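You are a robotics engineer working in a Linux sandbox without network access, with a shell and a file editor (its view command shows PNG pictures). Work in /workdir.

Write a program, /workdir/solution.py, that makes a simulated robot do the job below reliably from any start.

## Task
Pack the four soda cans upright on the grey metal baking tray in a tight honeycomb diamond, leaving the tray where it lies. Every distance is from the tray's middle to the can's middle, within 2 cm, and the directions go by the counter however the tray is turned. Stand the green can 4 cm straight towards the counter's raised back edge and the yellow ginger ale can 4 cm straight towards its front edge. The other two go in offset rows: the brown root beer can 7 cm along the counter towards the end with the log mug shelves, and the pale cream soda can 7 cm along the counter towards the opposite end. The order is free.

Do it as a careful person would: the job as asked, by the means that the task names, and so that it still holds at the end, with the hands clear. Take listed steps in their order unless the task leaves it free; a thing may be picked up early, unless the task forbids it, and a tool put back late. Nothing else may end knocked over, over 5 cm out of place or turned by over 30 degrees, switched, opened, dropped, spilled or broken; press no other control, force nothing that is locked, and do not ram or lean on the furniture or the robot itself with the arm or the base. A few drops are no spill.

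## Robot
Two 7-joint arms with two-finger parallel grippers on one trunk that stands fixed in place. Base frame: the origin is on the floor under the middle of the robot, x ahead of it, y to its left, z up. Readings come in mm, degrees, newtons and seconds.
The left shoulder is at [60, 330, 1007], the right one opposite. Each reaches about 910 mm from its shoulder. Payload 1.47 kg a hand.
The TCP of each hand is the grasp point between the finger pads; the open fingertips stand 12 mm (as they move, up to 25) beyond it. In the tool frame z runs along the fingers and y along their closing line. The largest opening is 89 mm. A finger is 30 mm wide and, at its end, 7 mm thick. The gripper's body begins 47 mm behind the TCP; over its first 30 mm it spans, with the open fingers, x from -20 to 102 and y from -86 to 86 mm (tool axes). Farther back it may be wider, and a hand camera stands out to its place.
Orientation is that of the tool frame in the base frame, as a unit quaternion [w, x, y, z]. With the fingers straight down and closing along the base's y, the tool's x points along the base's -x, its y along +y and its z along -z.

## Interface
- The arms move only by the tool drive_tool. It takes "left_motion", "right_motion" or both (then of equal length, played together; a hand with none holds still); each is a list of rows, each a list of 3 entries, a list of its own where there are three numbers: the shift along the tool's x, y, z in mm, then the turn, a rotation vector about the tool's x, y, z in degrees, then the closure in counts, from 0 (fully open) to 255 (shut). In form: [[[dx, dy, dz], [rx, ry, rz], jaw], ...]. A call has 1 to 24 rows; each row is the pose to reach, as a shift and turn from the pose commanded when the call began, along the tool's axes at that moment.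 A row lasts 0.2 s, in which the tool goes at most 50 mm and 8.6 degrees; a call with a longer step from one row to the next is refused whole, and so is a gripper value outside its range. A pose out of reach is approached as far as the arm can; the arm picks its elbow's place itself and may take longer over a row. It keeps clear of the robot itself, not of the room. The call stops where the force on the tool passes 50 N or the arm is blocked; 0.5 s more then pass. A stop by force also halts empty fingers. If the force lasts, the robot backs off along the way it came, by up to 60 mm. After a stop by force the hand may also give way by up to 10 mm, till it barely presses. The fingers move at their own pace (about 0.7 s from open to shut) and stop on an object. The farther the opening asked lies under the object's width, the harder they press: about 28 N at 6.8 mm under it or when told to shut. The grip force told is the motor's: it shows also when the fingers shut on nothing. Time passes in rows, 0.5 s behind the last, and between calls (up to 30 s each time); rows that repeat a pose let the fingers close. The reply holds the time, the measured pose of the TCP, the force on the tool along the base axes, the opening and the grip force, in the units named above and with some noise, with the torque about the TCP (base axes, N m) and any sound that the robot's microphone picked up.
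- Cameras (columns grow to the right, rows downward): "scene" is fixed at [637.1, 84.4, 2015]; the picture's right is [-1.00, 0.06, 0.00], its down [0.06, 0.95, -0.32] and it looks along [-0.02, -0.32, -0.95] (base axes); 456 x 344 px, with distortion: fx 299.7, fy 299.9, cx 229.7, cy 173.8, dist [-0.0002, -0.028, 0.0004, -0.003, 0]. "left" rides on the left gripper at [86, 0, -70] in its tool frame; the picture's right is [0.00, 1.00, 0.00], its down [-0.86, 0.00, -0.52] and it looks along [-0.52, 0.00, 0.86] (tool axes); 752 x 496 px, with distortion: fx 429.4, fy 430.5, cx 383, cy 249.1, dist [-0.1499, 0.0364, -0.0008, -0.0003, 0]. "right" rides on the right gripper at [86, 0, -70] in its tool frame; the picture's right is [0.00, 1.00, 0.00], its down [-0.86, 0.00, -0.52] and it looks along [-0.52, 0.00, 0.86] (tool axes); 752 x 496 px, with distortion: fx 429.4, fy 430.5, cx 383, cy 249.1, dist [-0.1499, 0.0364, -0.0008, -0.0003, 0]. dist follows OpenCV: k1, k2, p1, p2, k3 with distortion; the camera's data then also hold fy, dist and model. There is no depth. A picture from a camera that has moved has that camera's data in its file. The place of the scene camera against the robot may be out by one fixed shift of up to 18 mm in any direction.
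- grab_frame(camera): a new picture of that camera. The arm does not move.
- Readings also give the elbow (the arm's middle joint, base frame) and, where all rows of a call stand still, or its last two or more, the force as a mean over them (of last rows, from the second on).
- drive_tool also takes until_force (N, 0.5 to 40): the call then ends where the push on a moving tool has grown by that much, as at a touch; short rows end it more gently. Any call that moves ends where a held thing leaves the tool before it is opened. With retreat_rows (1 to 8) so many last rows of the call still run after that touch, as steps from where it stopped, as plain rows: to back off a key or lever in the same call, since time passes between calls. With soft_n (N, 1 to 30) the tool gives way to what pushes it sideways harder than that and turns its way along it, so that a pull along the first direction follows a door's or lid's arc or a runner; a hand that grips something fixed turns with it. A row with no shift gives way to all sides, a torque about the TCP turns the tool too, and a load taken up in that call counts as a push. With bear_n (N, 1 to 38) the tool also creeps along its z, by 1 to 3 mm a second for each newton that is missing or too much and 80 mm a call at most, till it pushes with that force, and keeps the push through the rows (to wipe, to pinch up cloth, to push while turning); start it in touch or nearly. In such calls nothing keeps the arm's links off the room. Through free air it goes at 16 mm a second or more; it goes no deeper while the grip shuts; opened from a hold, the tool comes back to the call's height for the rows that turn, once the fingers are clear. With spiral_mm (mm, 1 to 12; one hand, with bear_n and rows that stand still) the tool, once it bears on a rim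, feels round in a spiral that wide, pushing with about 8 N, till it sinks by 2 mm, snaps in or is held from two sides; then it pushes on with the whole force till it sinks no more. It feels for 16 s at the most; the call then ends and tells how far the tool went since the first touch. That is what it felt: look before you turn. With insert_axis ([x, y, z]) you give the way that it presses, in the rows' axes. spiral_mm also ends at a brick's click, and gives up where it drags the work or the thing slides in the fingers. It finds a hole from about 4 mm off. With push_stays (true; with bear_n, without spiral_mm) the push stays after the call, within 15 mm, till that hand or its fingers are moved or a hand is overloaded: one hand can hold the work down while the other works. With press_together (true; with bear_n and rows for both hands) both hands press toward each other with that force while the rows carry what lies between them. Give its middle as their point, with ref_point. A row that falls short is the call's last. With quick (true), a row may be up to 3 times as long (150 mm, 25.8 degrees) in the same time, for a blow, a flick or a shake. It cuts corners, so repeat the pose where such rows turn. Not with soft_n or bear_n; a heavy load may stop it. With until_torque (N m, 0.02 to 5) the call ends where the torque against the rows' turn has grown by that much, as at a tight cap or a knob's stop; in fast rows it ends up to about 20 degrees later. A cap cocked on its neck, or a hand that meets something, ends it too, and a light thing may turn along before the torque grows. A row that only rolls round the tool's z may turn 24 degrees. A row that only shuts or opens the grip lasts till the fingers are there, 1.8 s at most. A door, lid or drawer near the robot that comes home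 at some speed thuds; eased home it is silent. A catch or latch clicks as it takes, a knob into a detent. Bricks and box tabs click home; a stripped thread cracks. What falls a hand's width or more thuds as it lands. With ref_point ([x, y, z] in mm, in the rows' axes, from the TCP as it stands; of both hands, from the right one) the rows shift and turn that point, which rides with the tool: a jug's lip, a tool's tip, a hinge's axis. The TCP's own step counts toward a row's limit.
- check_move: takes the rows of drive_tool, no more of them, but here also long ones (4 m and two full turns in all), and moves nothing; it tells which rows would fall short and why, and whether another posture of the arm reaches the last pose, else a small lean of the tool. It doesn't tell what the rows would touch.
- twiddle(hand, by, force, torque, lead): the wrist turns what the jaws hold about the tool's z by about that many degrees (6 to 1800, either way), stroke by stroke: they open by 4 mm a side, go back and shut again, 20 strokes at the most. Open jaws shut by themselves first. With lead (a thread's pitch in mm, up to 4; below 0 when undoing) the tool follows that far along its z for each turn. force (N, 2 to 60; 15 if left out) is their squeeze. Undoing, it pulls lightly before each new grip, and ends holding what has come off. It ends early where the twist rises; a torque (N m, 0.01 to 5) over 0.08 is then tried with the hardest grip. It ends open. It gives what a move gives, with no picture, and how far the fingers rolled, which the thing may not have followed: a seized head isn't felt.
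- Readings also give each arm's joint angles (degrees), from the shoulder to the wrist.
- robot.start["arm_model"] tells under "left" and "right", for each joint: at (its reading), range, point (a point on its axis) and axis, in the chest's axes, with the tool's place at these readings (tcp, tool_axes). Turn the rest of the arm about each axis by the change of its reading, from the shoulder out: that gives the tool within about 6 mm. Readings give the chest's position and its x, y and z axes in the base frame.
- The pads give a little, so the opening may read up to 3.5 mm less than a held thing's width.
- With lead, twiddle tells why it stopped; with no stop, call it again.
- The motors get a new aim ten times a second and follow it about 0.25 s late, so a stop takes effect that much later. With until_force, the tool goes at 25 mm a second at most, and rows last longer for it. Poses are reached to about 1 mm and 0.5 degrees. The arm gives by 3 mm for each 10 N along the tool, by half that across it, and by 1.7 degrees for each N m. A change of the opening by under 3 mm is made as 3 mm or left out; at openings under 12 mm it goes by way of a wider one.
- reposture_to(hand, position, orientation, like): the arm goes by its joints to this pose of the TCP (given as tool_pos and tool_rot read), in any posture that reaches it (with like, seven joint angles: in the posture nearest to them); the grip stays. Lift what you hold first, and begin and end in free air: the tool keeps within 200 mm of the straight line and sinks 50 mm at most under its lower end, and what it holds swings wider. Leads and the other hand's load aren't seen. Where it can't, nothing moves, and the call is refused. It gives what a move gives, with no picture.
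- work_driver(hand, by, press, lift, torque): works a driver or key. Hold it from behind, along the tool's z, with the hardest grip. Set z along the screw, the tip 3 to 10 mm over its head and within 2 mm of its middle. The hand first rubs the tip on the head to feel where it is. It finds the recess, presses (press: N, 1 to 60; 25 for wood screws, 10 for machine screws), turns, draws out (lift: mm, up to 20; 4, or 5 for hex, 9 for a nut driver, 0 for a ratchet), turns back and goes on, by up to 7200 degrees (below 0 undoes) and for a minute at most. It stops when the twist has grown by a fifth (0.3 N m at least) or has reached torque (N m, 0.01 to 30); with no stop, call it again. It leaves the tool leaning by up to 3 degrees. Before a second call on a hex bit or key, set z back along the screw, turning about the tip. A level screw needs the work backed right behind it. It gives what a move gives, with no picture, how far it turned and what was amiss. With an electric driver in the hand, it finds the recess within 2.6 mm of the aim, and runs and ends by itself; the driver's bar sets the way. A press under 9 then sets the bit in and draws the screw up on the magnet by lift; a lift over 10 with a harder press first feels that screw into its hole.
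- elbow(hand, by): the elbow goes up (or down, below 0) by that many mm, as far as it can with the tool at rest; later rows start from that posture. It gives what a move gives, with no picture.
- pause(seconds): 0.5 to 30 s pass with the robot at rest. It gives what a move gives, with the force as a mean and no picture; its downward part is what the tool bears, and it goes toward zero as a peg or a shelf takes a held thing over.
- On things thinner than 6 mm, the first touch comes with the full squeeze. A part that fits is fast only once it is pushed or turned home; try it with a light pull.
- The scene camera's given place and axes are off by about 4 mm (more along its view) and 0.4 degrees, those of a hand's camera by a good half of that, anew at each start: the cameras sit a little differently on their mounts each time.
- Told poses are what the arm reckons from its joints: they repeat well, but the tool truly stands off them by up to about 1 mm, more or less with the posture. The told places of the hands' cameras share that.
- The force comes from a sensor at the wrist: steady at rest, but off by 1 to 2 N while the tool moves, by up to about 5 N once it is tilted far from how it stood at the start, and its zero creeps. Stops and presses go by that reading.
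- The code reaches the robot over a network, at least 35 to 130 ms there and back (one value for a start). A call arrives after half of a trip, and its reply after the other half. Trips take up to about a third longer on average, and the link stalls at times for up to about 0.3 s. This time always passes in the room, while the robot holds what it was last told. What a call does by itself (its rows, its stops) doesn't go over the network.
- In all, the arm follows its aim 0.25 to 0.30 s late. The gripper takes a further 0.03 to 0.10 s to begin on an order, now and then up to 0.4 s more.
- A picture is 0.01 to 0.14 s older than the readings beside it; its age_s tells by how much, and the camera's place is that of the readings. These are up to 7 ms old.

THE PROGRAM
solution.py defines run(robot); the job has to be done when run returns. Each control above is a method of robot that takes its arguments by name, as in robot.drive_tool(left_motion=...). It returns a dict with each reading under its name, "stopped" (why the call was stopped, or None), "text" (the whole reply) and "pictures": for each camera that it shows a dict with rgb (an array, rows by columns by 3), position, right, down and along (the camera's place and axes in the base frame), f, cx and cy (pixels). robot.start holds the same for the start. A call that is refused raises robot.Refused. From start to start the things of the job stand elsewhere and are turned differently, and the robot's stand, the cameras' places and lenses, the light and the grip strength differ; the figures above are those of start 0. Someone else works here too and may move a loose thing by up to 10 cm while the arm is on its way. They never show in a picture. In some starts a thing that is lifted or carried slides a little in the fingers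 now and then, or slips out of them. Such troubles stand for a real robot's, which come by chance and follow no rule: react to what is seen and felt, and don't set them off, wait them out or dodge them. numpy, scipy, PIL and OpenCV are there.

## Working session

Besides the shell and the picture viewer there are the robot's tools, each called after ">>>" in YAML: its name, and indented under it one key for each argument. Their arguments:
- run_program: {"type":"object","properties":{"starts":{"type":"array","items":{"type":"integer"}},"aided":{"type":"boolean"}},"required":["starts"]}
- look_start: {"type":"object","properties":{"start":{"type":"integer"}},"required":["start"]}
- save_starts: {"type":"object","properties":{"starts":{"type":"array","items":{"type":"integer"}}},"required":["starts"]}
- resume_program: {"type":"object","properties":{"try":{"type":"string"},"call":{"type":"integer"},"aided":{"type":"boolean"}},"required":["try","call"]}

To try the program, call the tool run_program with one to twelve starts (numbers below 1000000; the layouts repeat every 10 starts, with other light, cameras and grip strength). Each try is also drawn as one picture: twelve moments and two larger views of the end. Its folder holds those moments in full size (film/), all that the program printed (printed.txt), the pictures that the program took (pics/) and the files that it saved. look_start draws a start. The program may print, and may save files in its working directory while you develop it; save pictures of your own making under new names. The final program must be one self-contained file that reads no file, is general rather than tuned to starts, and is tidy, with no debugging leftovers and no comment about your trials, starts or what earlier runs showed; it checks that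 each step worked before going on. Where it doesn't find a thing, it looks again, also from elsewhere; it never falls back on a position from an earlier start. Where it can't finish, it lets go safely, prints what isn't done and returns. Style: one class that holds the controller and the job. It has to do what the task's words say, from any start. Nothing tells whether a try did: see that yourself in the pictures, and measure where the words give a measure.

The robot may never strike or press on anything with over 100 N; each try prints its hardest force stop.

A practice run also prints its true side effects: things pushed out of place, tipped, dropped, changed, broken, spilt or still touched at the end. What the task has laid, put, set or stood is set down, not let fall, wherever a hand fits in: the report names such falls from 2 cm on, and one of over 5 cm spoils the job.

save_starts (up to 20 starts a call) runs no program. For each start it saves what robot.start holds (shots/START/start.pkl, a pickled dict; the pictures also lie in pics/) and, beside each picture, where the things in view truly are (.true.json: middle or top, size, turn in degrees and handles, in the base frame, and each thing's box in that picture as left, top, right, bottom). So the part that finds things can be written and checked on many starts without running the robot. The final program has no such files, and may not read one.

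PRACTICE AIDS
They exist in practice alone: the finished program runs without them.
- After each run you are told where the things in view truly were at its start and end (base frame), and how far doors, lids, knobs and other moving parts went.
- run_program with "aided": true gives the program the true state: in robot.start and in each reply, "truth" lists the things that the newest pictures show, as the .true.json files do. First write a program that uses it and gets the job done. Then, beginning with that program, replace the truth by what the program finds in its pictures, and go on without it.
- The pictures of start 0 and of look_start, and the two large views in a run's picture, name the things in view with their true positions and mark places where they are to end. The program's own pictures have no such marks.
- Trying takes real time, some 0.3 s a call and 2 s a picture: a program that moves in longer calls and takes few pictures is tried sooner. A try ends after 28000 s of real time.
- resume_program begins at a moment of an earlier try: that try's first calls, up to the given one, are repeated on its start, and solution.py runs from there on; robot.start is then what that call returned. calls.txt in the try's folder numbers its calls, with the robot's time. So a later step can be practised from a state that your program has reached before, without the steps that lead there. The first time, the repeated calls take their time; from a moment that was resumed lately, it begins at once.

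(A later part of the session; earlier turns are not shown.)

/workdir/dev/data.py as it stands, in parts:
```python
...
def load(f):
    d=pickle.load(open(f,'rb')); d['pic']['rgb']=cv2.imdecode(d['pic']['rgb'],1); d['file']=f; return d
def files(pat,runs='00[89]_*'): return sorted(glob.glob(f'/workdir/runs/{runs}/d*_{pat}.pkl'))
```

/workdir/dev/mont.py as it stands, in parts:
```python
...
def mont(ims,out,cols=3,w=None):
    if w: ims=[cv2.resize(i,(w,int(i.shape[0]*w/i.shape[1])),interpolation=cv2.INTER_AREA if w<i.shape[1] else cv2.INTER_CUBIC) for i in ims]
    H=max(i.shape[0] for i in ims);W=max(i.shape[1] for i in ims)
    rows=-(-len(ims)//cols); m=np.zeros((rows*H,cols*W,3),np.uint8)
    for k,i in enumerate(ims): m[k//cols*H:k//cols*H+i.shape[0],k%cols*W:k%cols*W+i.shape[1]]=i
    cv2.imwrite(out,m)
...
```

```bash
cd /workdir; ls; ls src dev runs; cat src/00_head.py src/10_motion.py
```

```text
dev
pics
runs
shots
solution.py
src
start0
dev:
aided_tail.py
base.py
cam.py
data.py
mont.py
off.py
simplan.py
t1.py

runs:
002_start1
003_start1
004_start1
005_start1
006_start1
007_start1
008_start0
009_start1
009_start10
009_start11
009_start12
009_start2
009_start3
009_start4
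009_start5
009_start6
009_start7
009_start8
009_start9
010_start1

src:
00_head.py
10_motion.py
20_sight.py
30_plan.py
"""Pack four soda cans upright on a baking tray in a honeycomb diamond.

Lengths are in mm and angles in degrees, in the robot's base frame.
"""
from functools import cache
from itertools import combinations, permutations, product
from types import SimpleNamespace

import cv2
import numpy as np
from scipy import ndimage, sparse
from scipy.interpolate import interp1d
from scipy.optimize import least_squares
from scipy.sparse.csgraph import dijkstra
from scipy.spatial.transform import Rotation, Slerp

# The room and its things.
COUNTER_Z = 910.0
CAN_RADIUS, CAN_HEIGHT, LID_RADIUS = 33.0, 122.0, 27.0
LID_Z = COUNTER_Z + CAN_HEIGHT
TRAY_HALF, TRAY_CORNER, RIM_HEIGHT = np.array([130.0, 190.0]), 20.0, 18.0

# Places from the tray's middle, in packing order: (towards the raised back edge,
# towards the mug shelves). Facing the back edge, the shelves are at the left end.
# Each place lies a few mm outwards, which leaves room for a finger between cans.
PLACES = {"green": (43.0, 0.0), "root beer": (0.0, 74.0),
          "cream soda": (0.0, -74.0), "ginger ale": (-43.0, 0.0)}
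IN_PLACE = 13.0

# The robot.
SIDES = {"left": 1.0, "right": -1.0}
ARM_LENGTH, WRIST_TO_TCP, WRIST_OFFSET = 648.9, 247.0, 76.0
WIDEST, NARROW = 88.9, 76.0

# A grip is (dip of the fingers under the level, depth of the TCP under the lid).
GRIPS = list(product((55, 50, 45, 40, 35, 30, 25, 20), (32, 21)))
AXIS_AHEAD = 8.0
CARRY_LIFT = 35.0
YAWS = np.arange(-80.0, 81.0, 8.0)
CELL = 14.0
LEAST_GAP, AMPLE = 3.0, 22.0
EASY = 25.0
FAINT_EDGE = 0.03


def heading(yaw):
    """Level unit vectors (..., 2) that point along yaw."""
    return np.stack([np.cos(np.radians(yaw)), np.sin(np.radians(yaw))], -1)


def turned(xy, yaw):
    """The level vectors xy, turned by yaw."""
    xy, (c, s) = np.asarray(xy, float), np.moveaxis(heading(yaw), -1, 0)
    return np.stack([c * xy[..., 0] - s * xy[..., 1], s * xy[..., 0] + c * xy[..., 1]], -1)


def bearing(xy):
    return np.degrees(np.arctan2(xy[..., 1], xy[..., 0]))


def length(vectors):
    return np.linalg.norm(vectors, axis=-1)


def at_height(xy, z):
    xy = np.asarray(xy, float)
    return np.concatenate([xy, np.broadcast_to(z, xy.shape[:-1])[..., None]], -1)


def tool_axes(yaw, dip):
    """Fingers along yaw, dipped under the level, closing level, the camera on top."""
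    return Rotation.from_euler("ZYX", [yaw, dip - 90.0, 180.0], degrees=True).as_matrix()


class CanPacker:
    """Finds the tray and the cans, plans the moves and makes them."""

    def __init__(self, robot):
        self.robot = robot
        self.readings = robot.start
        self.shoulder = {hand: np.add(robot.start["chest position"],
                                      robot.start["arm_model"][hand]["point"][0])
                         for hand in SIDES}
        self.opening = dict.fromkeys(SIDES, WIDEST)
        self.counter = None
        self.tray = None
        self.cans = {}

    # ------------------------------------------------------------------ motion

    def pose(self, hand):
        axes = Rotation.from_quat(np.roll(self.readings[f"{hand}_tool_rot"], -1)).as_matrix()
        return np.array(self.readings[f"{hand}_tool_pos"], float), axes

    def width(self, hand):
        return self.readings[f"{hand}_grip_width"]

    def play(self, hand, poses, **options):
        """Drive through the poses, one a row. False if the robot stopped on the way."""
        jaw = int(round(255 * (1 - self.opening[hand] / WIDEST)))
        for first in range(0, len(poses), 24):
            origin, axes = self.pose(hand)
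            rows = [[((tcp - origin) @ axes).tolist(),
                     Rotation.from_matrix(axes.T @ aim).as_rotvec(degrees=True).tolist(), jaw]
                    for tcp, aim in poses[first:first + 24]]
            self.readings = self.robot.drive_tool(**{f"{hand}_motion": rows}, **options)
            if self.readings["stopped"]:
                return False
        return True

    def glide(self, hand, poses, step=20.0, **options):
        """Go through the poses at step mm a row. True if the hand got to the last."""
        poses = [self.pose(hand), *poses]
        points = np.array([tcp for tcp, _ in poses])
        turns = Rotation.from_matrix([axes for _, axes in poses])
        rows = np.maximum(length(np.diff(points, axis=0)) / step,
                          np.degrees((turns[:-1].inv() * turns[1:]).magnitude()) / min(step / 5, 7))
        marks = np.concatenate([[0], np.cumsum(rows + 1e-6)])
        times = np.linspace(0, marks[-1], int(np.ceil(marks[-1])) + 1)[1:]
        way = zip(interp1d(marks, points, axis=0)(times), Slerp(marks, turns)(times).as_matrix())
        moved = self.play(hand, [*way, poses[-1]], **options)
        return moved and length(self.pose(hand)[0] - points[-1]) < 8

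    def set_opening(self, hand, opening):
        self.opening[hand] = opening
        self.play(hand, [self.pose(hand)] * 2)

    def watch_pose(self, hand, middle):
        tcp = np.array([450.0, SIDES[hand] * 340.0, COUNTER_Z + 430])
        return tcp, tool_axes(0.8 * float(bearing(middle - tcp[:2] + (60, 0))), 34.0)

    def repose(self, hand, tcp, axes):
        """Go to a pose in free air by the joints, ending with the elbow up."""
        turn = -SIDES[hand] * float(bearing(tcp - 250 * axes[:, 2] - self.shoulder[hand]))
        self.readings = self.robot.reposture_to(
            hand=hand, position=tcp.tolist(),
            orientation=np.roll(Rotation.from_matrix(axes).as_quat(), 1).tolist(),
            like=[turn, -25.0, 0.0, 115.0, 0.0, 55.0, 0.0])
```

```bash
cd /workdir; cat src/20_sight.py src/30_plan.py
```

```text
    # ------------------------------------------------------------------- sight

    def look(self, camera):
        picture = self.robot.grab_frame(camera=camera)["pictures"][camera]
        return self.prepare(picture, camera)

    def prepare(self, picture, camera):
        """A view: the picture's log colours, its lens, and where no finger hides it."""
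        view = SimpleNamespace(
            eye=np.array(picture["position"], float),
            axes=np.array([picture[key] for key in ("right", "down", "along")], float),
            focal=np.array([picture["f"], picture.get("fy", picture["f"])]),
            centre=np.array([picture["cx"], picture["cy"]]),
            dist=picture.get("dist", np.zeros(5)),
            colour=cv2.GaussianBlur(np.log(np.float32(picture["rgb"]) + 20), (0, 0), 0.6))
        view.clear = np.ones(view.colour.shape[:2], np.float32)
        if camera in SIDES:
            tcp, axes = self.pose(camera)
            half = self.width(camera) / 2
            for side in (-1, 1):
                finger = product((-19, 19), (side * (half - 3), side * (half + 17)), (-32, 24))
                outline = self.pixels(view, tcp + np.array(list(finger)) @ axes.T)
                cv2.fillConvexPoly(view.clear, cv2.convexHull(np.int32(outline)), 0)
        return view

    @staticmethod
    def pixels(view, points):
        local = (points - view.eye) @ view.axes.T
        flat = local[..., :2] / np.maximum(local[..., 2:], 1.0)
        x, y = np.moveaxis(flat / np.maximum(length(flat) / 2, 1)[..., None], -1, 0)
        k1, k2, p1, p2, k3 = view.dist
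        r2 = x * x + y * y
        scale = 1 + r2 * (k1 + r2 * (k2 + r2 * k3))
        bent = np.stack([x * scale + 2 * p1 * x * y + p2 * (r2 + 2 * x * x),
                         y * scale + 2 * p2 * x * y + p1 * (r2 + 2 * y * y)], -1)
        return bent * view.focal + view.centre

    def sample(self, view, points):
        """The colours at a grid of points, and which of them the view shows."""
        where = np.float32(self.pixels(view, points))
        colours = cv2.remap(view.colour, where, None, cv2.INTER_LINEAR,
                            borderMode=cv2.BORDER_REPLICATE)
        return colours, cv2.remap(view.clear, where, None, cv2.INTER_LINEAR) > 0.99

    @staticmethod
    def patch(middle, half, cell):
        """A level grid of points round middle."""
        nx, ny = np.broadcast_to(np.int32(np.divide(half, cell)), 2)
        return middle + cell * np.moveaxis(np.mgrid[-nx:nx + 1, -ny:ny + 1], 0, -1)

    def lid_map(self, view, grid, z):
        """For each grid point: how well a lid's rim shows round it, and how much is in view."""
        colours, shown = self.sample(view, at_height(grid, z))
        colours = cv2.GaussianBlur(2 * colours - colours.mean(-1, keepdims=True), (0, 0), 0.8)
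        dx, dy = np.gradient(colours, axis=(0, 1))
        xx, yy, xy = (dx * dx).mean(-1), (dy * dy).mean(-1), (dx * dy).mean(-1)
        weight = shown / (xx + yy + FAINT_EDGE ** 2)
        cell = grid[1, 0, 0] - grid[0, 0, 0]
        around = self.patch(np.zeros(2), LID_RADIUS + 4 * cell, cell)
        ring = np.exp(-0.5 * ((length(around) - LID_RADIUS + 0.7) / max(0.6 * cell, 0.8)) ** 2)
        ring /= ring.sum()
        across = heading(2 * bearing(around))

        def spread(image, kernel):
            return cv2.filter2D(np.float32(image), -1, kernel, borderType=cv2.BORDER_CONSTANT)

        score = (spread((xx - yy) * weight, ring * across[..., 0])
                 + spread(2 * xy * weight, ring * across[..., 1]))
        return score, spread(shown, ring)

    # ---------------------------------------------------------------- planning

    @staticmethod
    def hand_spheres(opening):
        """Spheres (x, y, z, radius) in the tool frame that make up hand and forearm."""
        half = opening / 2
        swing = np.arcsin((half - 9.0) / 55.0)
        out = 55.0 * np.cos(swing) - 42.0
        pivot, heel = (half + 11, out - 34), (half + 26, out - 49)
        bend = (35 + 50.5 * np.sin(swing + 0.4), 50.5 * np.cos(swing + 0.4) - 91)
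        bars = [((half + 3.5, out + 9), (half + 3.5, out - 23), 12.5, 3.5),
                ((half + 9, out + 1), (half + 9, out - 26), 4.0, 3.5),
                (pivot, (20, -76), 9.0, 6.0), (pivot, heel, 4.0, 7.0),
                (heel, bend, 1.0, 7.5), (bend, (35, -91), 1.0, 7.5)]
        bars += [((0, z), (43, z), x, 10.0)
                 for z, x in ((-57, 13), (-72, 18), (-88, 21), (-105, 24), (-125, 27), (-145, 29))]
        spheres = [(x, side * y, z, radius) for a, b, wide, radius in bars
                   for y, z in np.linspace(a, b, 5)
                   for x in np.linspace(-wide, wide, 1 + int(wide // 4)) * (wide >= 4)
                   for side in (-1, 1)]
        spheres += [(0, 0, z, 44) for z in (-175, -210, -245)]
        spheres += [(-WRIST_OFFSET, y, -WRIST_TO_TCP, 54) for y in (-40, 0, 40, 80)]
        spheres += [(-WRIST_OFFSET - 0.3 * back, y, -WRIST_TO_TCP - back, 54)
                    for back in (50, 100, 150) for y in (0, 40, 80)]
        return np.array(spheres, float)

    @staticmethod
    def way_out(grip):
        """Steps (back, up) that take the open fingers from a can to above its lid."""
        return np.array([(0.0, 0.0), (0.0, grip[1] + 6.0), (22.0, grip[1] + 48.0)])

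    @cache
    def footprint(self, grip, opening):
        """Map of the gap between the hand and another can, by that can's place.

        The hand either comes and goes with that opening or (None) carries a can.
        """
        if opening is None:
            spheres, steps = self.hand_spheres(2 * CAN_RADIUS), [(0.0, CARRY_LIFT - 10)]
        else:
            way = self.way_out(grip)
            spheres, steps = self.hand_spheres(opening), [way[0], way[1:].mean(0)]
        centres = spheres[:, :3] @ tool_axes(0, grip[0]).T - (AXIS_AHEAD, 0, grip[1])
        cells = np.moveaxis(np.mgrid[-520:124:4.0, -220:224:4.0], 0, -1)
        gap = np.minimum(length(cells) - 2 * CAN_RADIUS, AMPLE)
        for back, up in steps:
            for (x, y, z), radius in zip(centres + (-back, 0, up), spheres[:, 3]):
                if z - radius < AMPLE:
                    aside = np.hypot(cells[..., 0] - x, cells[..., 1] - y) - CAN_RADIUS
                    gap = np.minimum(gap, np.hypot(np.maximum(aside, 0), max(z, 0)) - radius)
        return gap

    def room(self, grip, opening, xy, yaw, others):
        """Least gap to the other cans while the hand is at a can that stands at xy."""
        gap = np.full(np.broadcast_shapes(np.shape(xy)[:-1], np.shape(yaw)), AMPLE)
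        for other in others:
            cell = (turned(other - xy, -yaw) + (520, 220)).reshape(-1, 2).T / 4
            found = ndimage.map_coordinates(self.footprint(grip, opening), cell, order=1, cval=AMPLE)
            gap = np.minimum(gap, found.reshape(gap.shape))
        return gap

    @staticmethod
    def grip_point(grip, xy, yaw, up=0.0, back=0.0):
        """Where the TCP is when the hand grips a can at xy, then goes up and back."""
        return at_height(xy - (AXIS_AHEAD + back) * heading(yaw), LID_Z - grip[1] + up)

    def slack(self, hand, tcp, yaw, dip):
        """How much farther the arm could stretch than this pose needs."""
        fingers = at_height(np.cos(np.radians(dip)) * heading(yaw), -np.sin(np.radians(dip)))
        wrist = tcp - WRIST_TO_TCP * fingers - self.shoulder[hand]
        along = (wrist * fingers).sum(-1)
        across = length(wrist - along[..., None] * fingers)
        return ARM_LENGTH - np.hypot(along, across - WRIST_OFFSET)

    def strain(self, hand, grip, opening, xy, yaw, others):
        """Cost of a pose by its gaps, its reach and the wrist's twist; inf if unfit."""
        back, up = (0.0, CARRY_LIFT) if opening is None else self.way_out(grip)[-1]
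        slack = np.minimum(*(self.slack(hand, self.grip_point(grip, xy, yaw, *step), yaw, grip[0])
                             for step in ((CARRY_LIFT + 5, 0.0), (up, back))))
        gap = self.room(grip, opening, xy, yaw, others)
        twist = np.abs(yaw - bearing(xy - self.shoulder[hand][:2]))
        cost = (((AMPLE - gap) / 5) ** 2 + (np.maximum(35 - slack, 0) / 12) ** 2
                + (twist / 30) ** 2)
        return np.where((gap > LEAST_GAP) & (slack > 5) & (twist < 62), cost, np.inf)

    def stances(self, hand, grip, xy, others):
        """Cost, for each of YAWS, of taking or leaving a can at xy (..., 2)."""
        xy = np.asarray(xy)[..., None, :]
        awkward = (abs(grip[0] - 45) / 12) ** 2 + (32 - grip[1]) / 5
        return self.strain(hand, grip, NARROW, xy, YAWS, others) + awkward

    def route(self, hand, grip, start, start_costs, goal, others):
        """Cheapest low way for a held can round the others: (cost, rows of x, y, yaw)."""
        low = np.minimum(start, goal) - (230, 130)
        high = np.maximum(start, goal) + (130, 130)
        first, last = np.floor((low - goal) / CELL), np.ceil((high - goal) / CELL)
        xy = goal + CELL * np.moveaxis(np.mgrid[first[0]:last[0] + 1, first[1]:last[1] + 1], 0, -1)
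        cost = 1 + self.strain(hand, grip, None, xy[:, :, None], YAWS, others) / 6
        margin = self.inland(xy)
        cost += ((np.maximum(70 - margin, 0) / 20) ** 2)[..., None]
        cost[margin < min(40, self.inland(start) - CELL)] = np.inf
        origin = tuple(np.round((start - goal) / CELL - first).astype(int))
        cost[origin] = np.minimum(cost[origin], 10)

        node = np.arange(cost.size).reshape(cost.shape)
        edges = [(np.full(len(YAWS), cost.size), node[origin], start_costs + 0.01)]
        for step in product((-1, 0, 1), repeat=3):
            if any(step):
                a = tuple(slice(max(-s, 0), n - max(s, 0)) for s, n in zip(step, cost.shape))
                b = tuple(slice(max(s, 0), n - max(-s, 0)) for s, n in zip(step, cost.shape))
                weight = 0.05 * length(step) * (cost[a] + cost[b])
                edges.append((node[a].ravel(), node[b].ravel(), weight.ravel()))
        tails, heads, weights = map(np.concatenate, zip(*edges))
        fit = np.isfinite(weights)
        graph = sparse.csr_matrix((weights[fit], (tails[fit], heads[fit])), (cost.size + 1,) * 2)
        spent, previous = dijkstra(graph, indices=cost.size, return_predecessors=True)

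        ends = node[tuple(-first.astype(int))]
        totals = spent[ends] + self.stances(hand, grip, goal, others)
        if not np.isfinite(totals.min()):
            return np.inf, None
        chain = [ends[totals.argmin()]]
        while previous[chain[-1]] != cost.size:
            chain.append(previous[chain[-1]])
        i, j, k = np.unravel_index(chain[::-1], cost.shape)
        path = np.column_stack([xy[i, j], YAWS[k]])
        path = np.vstack([[*start, path[0, 2]], path[1:-1], path[-1]])
        for _ in range(2):
            path[1:-1] = (path[:-2] + 2 * path[1:-1] + path[2:]) / 4
        return totals.min(), path

    def plan_move(self, start, goal, others):
        """The best way for one hand to take a can from start to goal, or None."""
        options = []
        for hand, grip in product(SIDES, GRIPS):
            take, leave = self.stances(hand, grip, np.array([start, goal]), others)
            options.append((take.min() + leave.min(), hand, grip, take))
        best = None
        for bound, hand, grip, take in sorted(options, key=lambda option: option[0])[:6]:
            if not np.isfinite(bound) or best is not None and bound + 2 > best.cost:
                break
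            cost, path = self.route(hand, grip, start, take, goal, others)
            if path is not None and (best is None or cost < best.cost):
                best = SimpleNamespace(cost=cost, hand=hand, grip=grip, path=path, goal=goal)
        return best

    def free_spots(self, others):
        """Places round the tray or on its floor where a can may stand for a while."""
        grid = np.mgrid[-360:121:24.0, -336:337:24.0].reshape(2, -1).T
        spots = self.tray.xy + turned(grid, self.counter.yaw)
        free = (np.abs(self.off_tray(spots) + 6) > CAN_RADIUS + 20) & (self.inland(spots) > 70)
        for other in others:
            free &= length(spots - other) > 2 * CAN_RADIUS + 35
        return spots[free]

    def rank_spots(self, spots, start, goal, others):
        """The spots that a can gets to from start, best first for going on to goal."""
        there, onward = np.full((2, len(spots)), np.inf)
        for hand, grip in product(SIDES, GRIPS):
            take, leave = self.stances(hand, grip, np.array([start, goal]), others).min(-1)
            if np.isfinite(min(take, leave)):
                between = self.stances(hand, grip, spots, others).min(-1)
                there, onward = np.minimum(there, take + between), np.minimum(onward, between + leave)
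        cost = there + np.minimum(onward, 100) + (length(spots - start) + length(spots - goal)) / 100
        return [spots[k] for k in np.argsort(cost) if np.isfinite(cost[k])]

    def plan_trip(self, start, goal, others):
        """Moves that get a can to goal: one, or two with a new grip between; else None."""
        direct = self.plan_move(start, goal, others)
        if direct and direct.cost < EASY:
            return [direct]
        for spot in self.rank_spots(self.free_spots(others), start, goal, others)[:3]:
            moves = [self.plan_move(start, spot, others), self.plan_move(spot, goal, others)]
            if all(moves) and (not direct or max(move.cost for move in moves) + 5 < direct.cost):
                return moves
        return direct and [direct]

    def plan_aside(self, name, trip):
        """A move that takes this can out of the way of the trip, or None."""
        start, others = self.cans[name], self.others(name)
        spots = self.free_spots(others)
        for move in trip:
            xy, yaws = move.path[:, None, :2], move.path[:, None, 2]
            for opening, part in ((None, slice(None)), (WIDEST, [0, -1])):
                gap = self.room(move.grip, opening, xy[part] - spots, yaws[part], [np.zeros(2)])
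                spots = spots[gap.min(0) > AMPLE - 4]
        for spot in self.rank_spots(spots, start, self.place_of(name), others)[:4]:
            if move := self.plan_move(start, spot, others):
                return move
        return None

    def plan_next(self, name):
        """The next move towards packing this can: (which can to move, the move)."""
        start, goal = self.cans[name], self.place_of(name)
        rest = [other for other in reversed(self.cans) if other != name]
        for count in range(len(rest) + 1):
            for gone in combinations(rest, count):
                if trip := self.plan_trip(start, goal, self.others(name, *gone)):
                    if not gone:
                        return name, trip[0]
                    for other in gone:
                        if move := self.plan_aside(other, trip):
                            return other, move
        return name, None

    def others(self, *names):
        return [xy for name, xy in self.cans.items() if name not in names]

    def place_of(self, name):
        return self.tray.xy + turned(PLACES[name], self.counter.yaw)

    def inland(self, xy):
        """Distance of xy behind the counter's front edge."""
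        return xy @ heading(self.counter.yaw) - self.counter.front

    def off_tray(self, xy):
        """Distance of xy from the tray's outline; below 0 inside it."""
        over = np.abs(turned(xy - self.tray.xy, -self.tray.yaw)) - TRAY_HALF
        return length(np.maximum(over, 0)) + np.minimum(over.max(-1), 0)
```

```bash
cd /workdir; cat dev/aided_tail.py; for f in data off t1 mont cam base simplan; do echo "## $f"; cat dev/$f.py; done
```

```text
    def snap(self, cam, tag):
        r = self.robot.grab_frame(camera=cam)
        self.n = getattr(self, 'n', 0) + 1
        self.truth = r['truth']
        pic = dict(r['pictures'][cam])
        ok, pic['rgb'] = cv2.imencode('.png', pic['rgb'])
        for th in r['truth']:
            if th['name'] == 'baking sheet':
                self.tray = SimpleNamespace(xy=np.array(th['top'][:2]), yaw=th['yaw'] - 90)
        seen = [th for th in r['truth'] if th['name'] == 'soda can']
        if not self.cans:
            assert len(seen) == 4
            s = sorted((np.array(t['centre'][:2]) for t in seen), key=lambda p: p[1])
            a, b = sorted(s[:2], key=lambda p: -p[0]), sorted(s[2:], key=lambda p: -p[0])
            self.cans = {'green': a[0], 'root beer': a[1], 'cream soda': b[1], 'ginger ale': b[0]}
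            self.z = {}
        if seen:
            names = list(self.cans)
            from scipy.optimize import linear_sum_assignment
            C = np.array([[length(self.cans[n] - t['centre'][:2]) ** .5 for n in names] for t in seen])
            for i, j in zip(*linear_sum_assignment(C)):
                if length(self.cans[names[j]] - seen[i]['centre'][:2]) > 12: print('   moved', names[j], self.cans[names[j]], seen[i])
                self.cans[names[j]] = np.array(seen[i]['centre'][:2]); self.z[names[j]] = (seen[i]['centre'][2], seen[i]['tilt'])
        pickle.dump(dict(pic=pic, cam=cam, tag=tag, truth=r['truth'], cans=dict(self.cans), z=dict(self.z), tray=(self.tray.xy, self.tray.yaw) if self.tray else None,
                         readings={k: v for k, v in self.readings.items() if k not in ('pictures', 'truth', 'text')}), open(f'd{self.n:03d}_{tag}_{cam}.pkl', 'wb'))

    def survey(self):
        self.snap('scene', 'survey')
        for h in SIDES: self.snap(h, 'survey')

    def do(self, name, m):
        h, g = m.hand, m.grip
        o = 'left' if h == 'right' else 'right'
        P = lambda xy, yaw, up=0., back=0.: (self.grip_point(g, np.asarray(xy), yaw, up, back), tool_axes(yaw, g[0]))
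        xy, yaw = m.path[0, :2], m.path[0, 2]
        way = self.way_out(g)
        self.opening[h] = WIDEST
        ok = self.glide(h, [P(xy, yaw, way[2][1] + 60, 60), P(xy, yaw, way[2][1], way[2][0])], 40)
        self.snap(h, 'hover')
        print('  hover', ok, self.readings[h + '_joint angles'], self.readings['time'])
        if length(self.cans[name] - xy) > 15: return
        self.opening[h] = 86 if self.room(g, WIDEST, xy, yaw, self.others(name)) > 6 else 80
        ok = self.glide(h, [P(xy, yaw, way[1][1]), P(xy, yaw)], 8, until_force=8)
        print('  down', ok, self.readings['stopped'], (self.pose(h)[0] - P(xy, yaw)[0]).round(1), self.readings['time'])
        self.snap(h, 'around')
        if length(self.cans[name] - xy) > 15:
            self.glide(h, [P(xy, yaw, u, b) for b, u in way[1:]]); return
        self.set_opening(h, 0)
        print('  grip', self.width(h), self.readings[h + '_grasp_force'], self.readings[h + '_contact_force'])
        ok = self.glide(h, [P(xy, yaw, CARRY_LIFT)], 10)
        self.snap(h, 'held')
        print('  lift', ok, self.readings['stopped'], self.width(h), self.readings[h + '_contact_force'], self.z[name], self.cans[name], self.readings['time'])
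        half = len(m.path) // 2
        for part in (m.path[:half], m.path[half:]):
            if not ok: break
            ok = self.glide(h, [P(p[:2], p[2], CARRY_LIFT) for p in part], 20)
            self.cans[name] = part[-1, :2]
            self.snap(h, 'held')
            print('  carry', ok, self.readings['stopped'], self.width(h), self.readings[h + '_contact_force'], self.z[name], self.cans[name], part[-1], self.readings[h + '_joint angles'], self.readings['time'])
        self.snap(o, 'idle')
        if not ok:
            print(self.readings['text'])
            self.set_opening(h, WIDEST); p, R = self.pose(h); self.glide(h, [(p + (0, 0, 80), R)]); self.snap(h, 'lost'); return
        xy, yaw = m.path[-1, :2], m.path[-1, 2]
        ok = self.glide(h, [P(xy, yaw, -8)], 3, until_force=5)
        print('  set', ok, self.readings['stopped'], (self.pose(h)[0] - P(xy, yaw)[0]).round(1), self.readings[h + '_contact_force'], self.readings['time'])
        self.set_opening(h, NARROW)
        print('  open', self.width(h), (self.pose(h)[0] - P(xy, yaw)[0]).round(1))
        ok = self.glide(h, [P(xy, yaw, u, b) for b, u in way[1:]], 12)
        self.snap(h, 'left')
        print('  left', ok, self.cans[name], xy, self.z[name], self.readings['time'])

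    def run(self):
        self.counter = SimpleNamespace(yaw=0., front=500.)
        self.snap('scene', 'start')
        if min(c[0] for c in self.cans.values()) < 579.5: self.counter.front = 550.
        mid = self.tray.xy - (60, 0)
        for h in SIDES:
            self.repose(h, *self.watch_pose(h, mid)); print(self.readings[h + '_joint angles'], self.readings['stopped'])
        for step in range(9):
            self.survey()
            if any(t > 20 for _, t in self.z.values()): print('tipped', self.z); break
            todo = [n for n in PLACES if length(self.cans[n] - self.place_of(n)) > IN_PLACE]
            if not todo: break
            name, m = self.plan_next(todo[0])
            print(name, m.hand, m.grip, m.path[0].round(), m.path[-1].round())
            self.do(name, m)
            p, R = self.pose(m.hand); self.opening[m.hand] = WIDEST
            self.glide(m.hand, [(p + (-40, 0, 50), R), self.watch_pose(m.hand, mid)], 40)
        print('END', {n: (self.cans[n] - self.place_of(n)).round() for n in PLACES}, self.readings['time'])

import pickle
def run(robot):
    CanPacker(robot).run()
## data
import pickle,glob,cv2,numpy as np
def load(f):
    d=pickle.load(open(f,'rb')); d['pic']['rgb']=cv2.imdecode(d['pic']['rgb'],1); d['file']=f; return d
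def files(pat,runs='00[89]_*'): return sorted(glob.glob(f'/workdir/runs/{runs}/d*_{pat}.pkl'))
## off
import sys; sys.path.insert(0,'/workdir/dev')
from data import *
from mont import mont
exec(''.join(open(f'/workdir/src/{n}').read() for n in ('00_head.py','10_motion.py','20_sight.py','30_plan.py')))
def mk(d):
    p=CanPacker.__new__(CanPacker); p.readings=d['readings']; p.counter=SimpleNamespace(yaw=0.,front=500.)
    p.tray=SimpleNamespace(xy=d['tray'][0],yaw=d['tray'][1]); p.cans={}
    return p,p.prepare(d['pic'],d['cam'])
def good(f): return not any(s in f for s in ('009_start6/','009_start12/')) or int(f.split('/')[-1][1:4])<(16 if 'start6' in f else 27)
## t1
from off import *
for pat,cell,half in (('survey_[lr]*',2.,(330,650)),('hover_*',1.,160),('left_*',1.,160)):
  T=[];F=[];E=[];bad=[]
  for f in filter(good,files(pat)):
    d=load(f); p,v=mk(d)
    g=p.patch(np.array([800.,0]) if cell>1 else v.eye[:2],half,cell)
    s,sh=p.lid_map(v,g,LID_Z+2)
    far=np.ones(s.shape,bool)
    for n,xy in d['cans'].items():
        r=length(g-xy); far&=r>45
        if r.min()<3 and sh.flat[r.argmin()]>.9:
            k=np.argmax(np.where(r<45,s,-1)); T.append(s.flat[k]); E.append(r.flat[k])
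            if E[-1]>9: bad.append((f[-40:],n,round(E[-1])))
    F.append(s[far].max())
    if F[-1]>.45: bad.append((f[-40:],g[far][s[far].argmax()].tolist(),round(float(F[-1]),2)))
  print(pat,len(T),'true',np.percentile(T,[0,1,5,50]).round(2),'false',np.percentile(F,[50,95,100]).round(2),'err',np.percentile(E,[50,95,100]).round(1)); print(len(bad),bad[:6])
## mont
import sys,cv2,numpy as np
def mont(ims,out,cols=3,w=None):
    if w: ims=[cv2.resize(i,(w,int(i.shape[0]*w/i.shape[1])),interpolation=cv2.INTER_AREA if w<i.shape[1] else cv2.INTER_CUBIC) for i in ims]
    H=max(i.shape[0] for i in ims);W=max(i.shape[1] for i in ims)
    rows=-(-len(ims)//cols); m=np.zeros((rows*H,cols*W,3),np.uint8)
    for k,i in enumerate(ims): m[k//cols*H:k//cols*H+i.shape[0],k%cols*W:k%cols*W+i.shape[1]]=i
    cv2.imwrite(out,m)
if __name__=='__main__':
    ims=[]
    for f in sys.argv[4:]:
        i=cv2.imread(f); cv2.putText(i,f.split('/')[-1],(4,16),0,0.55,(0,255,255),2); ims.append(i)
    mont(ims,sys.argv[1],int(sys.argv[2]),int(sys.argv[3]))
## cam
import numpy as np, cv2, json
def load(path):
    d=json.load(open(path[:-4]+'.json')); d['rgb']=cv2.imread(path)[...,::-1].copy()
    for k in ('position','right','down','along','dist'): d[k]=np.array(d[k],float)
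    return d
def proj(c,P):
    P=np.asarray(P,float); d=P-c['position']
    z=d@c['along']; x=d@c['right']/z; y=d@c['down']/z
    k1,k2,p1,p2,k3=c['dist']; r=x*x+y*y; g=1+k1*r+k2*r*r+k3*r**3
    return np.stack([c['f']*(x*g+2*p1*x*y+p2*(r+2*x*x))+c['cx'],c['fy']*(y*g+p1*(r+2*y*y)+2*p2*x*y)+c['cy']],-1)
def ortho(c,o,u,v,us,vs):
    U,V=np.meshgrid(us,vs); P=o+U[...,None]*u+V[...,None]*v
    px=proj(c,P).astype(np.float32)
    return cv2.remap(c['rgb'],px[...,0],px[...,1],cv2.INTER_CUBIC)
## base
import numpy as np, cv2, pickle
from scipy.spatial.transform import Rotation as Rot
def q2R(q): return Rot.from_quat([q[1],q[2],q[3],q[0]]).as_matrix()
def R2q(R):
    q=Rot.from_matrix(R).as_quat(); return [float(q[3]),float(q[0]),float(q[1]),float(q[2])]
def aim(yaw,dip):
    y,d=np.radians([yaw,dip])
    z=np.array([np.cos(d)*np.cos(y),np.cos(d)*np.sin(y),-np.sin(d)])
    x=np.array([np.sin(d)*np.cos(y),np.sin(d)*np.sin(y),np.cos(d)])
    return np.column_stack([x,np.cross(z,x),z])
class C:
    def __init__(s,r): s.r=r; s.last=r.start; s.jaw={'left':0,'right':0}
    def pose(s,h): return np.array(s.last[h+'_tool_pos']),q2R(s.last[h+'_tool_rot'])
    def move(s,h,p,R,jaw=None,step=40,**kw):
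        if jaw is not None: s.jaw[h]=jaw
        for _ in range(4):
            p0,R0=s.pose(h)
            d=R0.T@(np.array(p)-p0); rv=np.degrees(Rot.from_matrix(R0.T@R).as_rotvec())
            n=max(1,int(np.ceil(max(np.linalg.norm(d)/step,np.linalg.norm(rv)/8))))
            rows=[[(d*k/n).tolist(),(rv*k/n).tolist(),s.jaw[h]] for k in range(1,min(n,24)+1)]
            s.last=s.r.drive_tool(**{h+'_motion':rows},**kw)
            if n<=24: break
        print(h,'->',np.round(p),'got',s.last[h+'_tool_pos'],s.last[h+'_joint angles'],s.last['stopped'],list(s.last['pictures']))
    def rep(s,h,p,R,like=None):
        kw={} if like is None else {'like':like}
        s.last=s.r.reposture_to(hand=h,position=list(map(float,p)),orientation=R2q(R),**kw)
        print('rep',h,s.last[h+'_tool_pos'],s.last[h+'_joint angles'],s.last['stopped'])
    def grab(s,c):
        return s.r.grab_frame(camera=c)['pictures'][c]
## simplan
import sys,json,time,numpy as np
src=open('src/00_head.py').read()+"class P:\n"+open('src/30_plan.py').read()
exec(src)
def make(i,rng=None):
    t=json.load(open(f'shots/{i}/pics/000_scene.true.json'))['things']
    p=planner
    p.tray=SimpleNamespace(xy=np.array(t[1]['top'][:2]),yaw=0.)
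    p.counter=SimpleNamespace(yaw=0.,front=550. if i==2 else 500.)
    p.cans={n:np.array(t[k]['centre'][:2]) for n,k in (('green',0),('root beer',3),('cream soda',4),('ginger ale',2))}
    return p
planner=P(); planner.shoulder={'left':np.array([60,330,1007.]),'right':np.array([60,-330,1007.])}
def solve(p,verbose=True):
    for step in range(16):
        todo=[n for n in PLACES if length(p.cans[n]-p.place_of(n))>IN_PLACE]
        if not todo: return step
        t=time.time(); n,m=p.plan_next(todo[0])
        if m is None: print('   STUCK',n,p.cans,p.tray); return -1
        o=p.others(n)
        if verbose: print(f'   {n:11s} {m.hand:5s} {m.grip} {m.path[0].round()} -> {m.path[-1].round()} final={length(m.goal-p.place_of(n))<1} cost {m.cost:.1f} gaps {p.room(m.grip,NARROW,m.path[[0,-1],:2],m.path[[0,-1],2],o).round()} {p.room(m.grip,None,m.path[:,:2],m.path[:,2],o).min():.0f} len {length(np.diff(m.path[:,:2],axis=0)).sum():.0f} {time.time()-t:.1f}s')
        p.cans[n]=m.goal
    print('   LOOP'); return -2
if __name__=='__main__':
    for i in range(10):
        p=make(i); print(i,p.tray.xy); solve(p)
```

```bash
cd /workdir/dev; ls ../runs/009_start3 | head -70; python -c "
from data import *
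from mont import mont
fs=files('*','009_start3')[:12]
ims=[]
for f in fs:
    d=load(f); i=d['pic']['rgb'][...,::-1].copy(); cv2.putText(i,f.split('/')[-1],(4,16),0,0.55,(0,255,255),2); ims.append(i)
mont(ims,'/tmp/a.png',3,600)
"; nproc; free -g
```

```text
calls.txt
d001_start_scene.pkl
d002_survey_scene.pkl
d003_survey_left.pkl
d004_survey_right.pkl
d005_hover_right.pkl
d006_around_right.pkl
d007_held_right.pkl
d008_held_right.pkl
d009_held_right.pkl
d010_idle_left.pkl
d011_left_right.pkl
d012_survey_scene.pkl
d013_survey_left.pkl
d014_survey_right.pkl
d015_hover_right.pkl
d016_around_right.pkl
d017_held_right.pkl
d018_held_right.pkl
d019_held_right.pkl
d020_idle_left.pkl
d021_left_right.pkl
d022_survey_scene.pkl
d023_survey_left.pkl
d024_survey_right.pkl
d025_hover_right.pkl
d026_around_right.pkl
d027_held_right.pkl
d028_held_right.pkl
d029_held_right.pkl
d030_idle_left.pkl
d031_left_right.pkl
d032_survey_scene.pkl
d033_survey_left.pkl
d034_survey_right.pkl
d035_hover_right.pkl
d036_around_right.pkl
d037_held_right.pkl
d038_held_right.pkl
d039_held_right.pkl
d040_idle_left.pkl
d041_left_right.pkl
d042_survey_scene.pkl
d043_survey_left.pkl
d044_survey_right.pkl
film
film.png
pics
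printed.txt
solution.py
2
               total        used        free      shared  buff/cache   available
Mem:               3           0           3           0           0           3
Swap:              0           0           0
```

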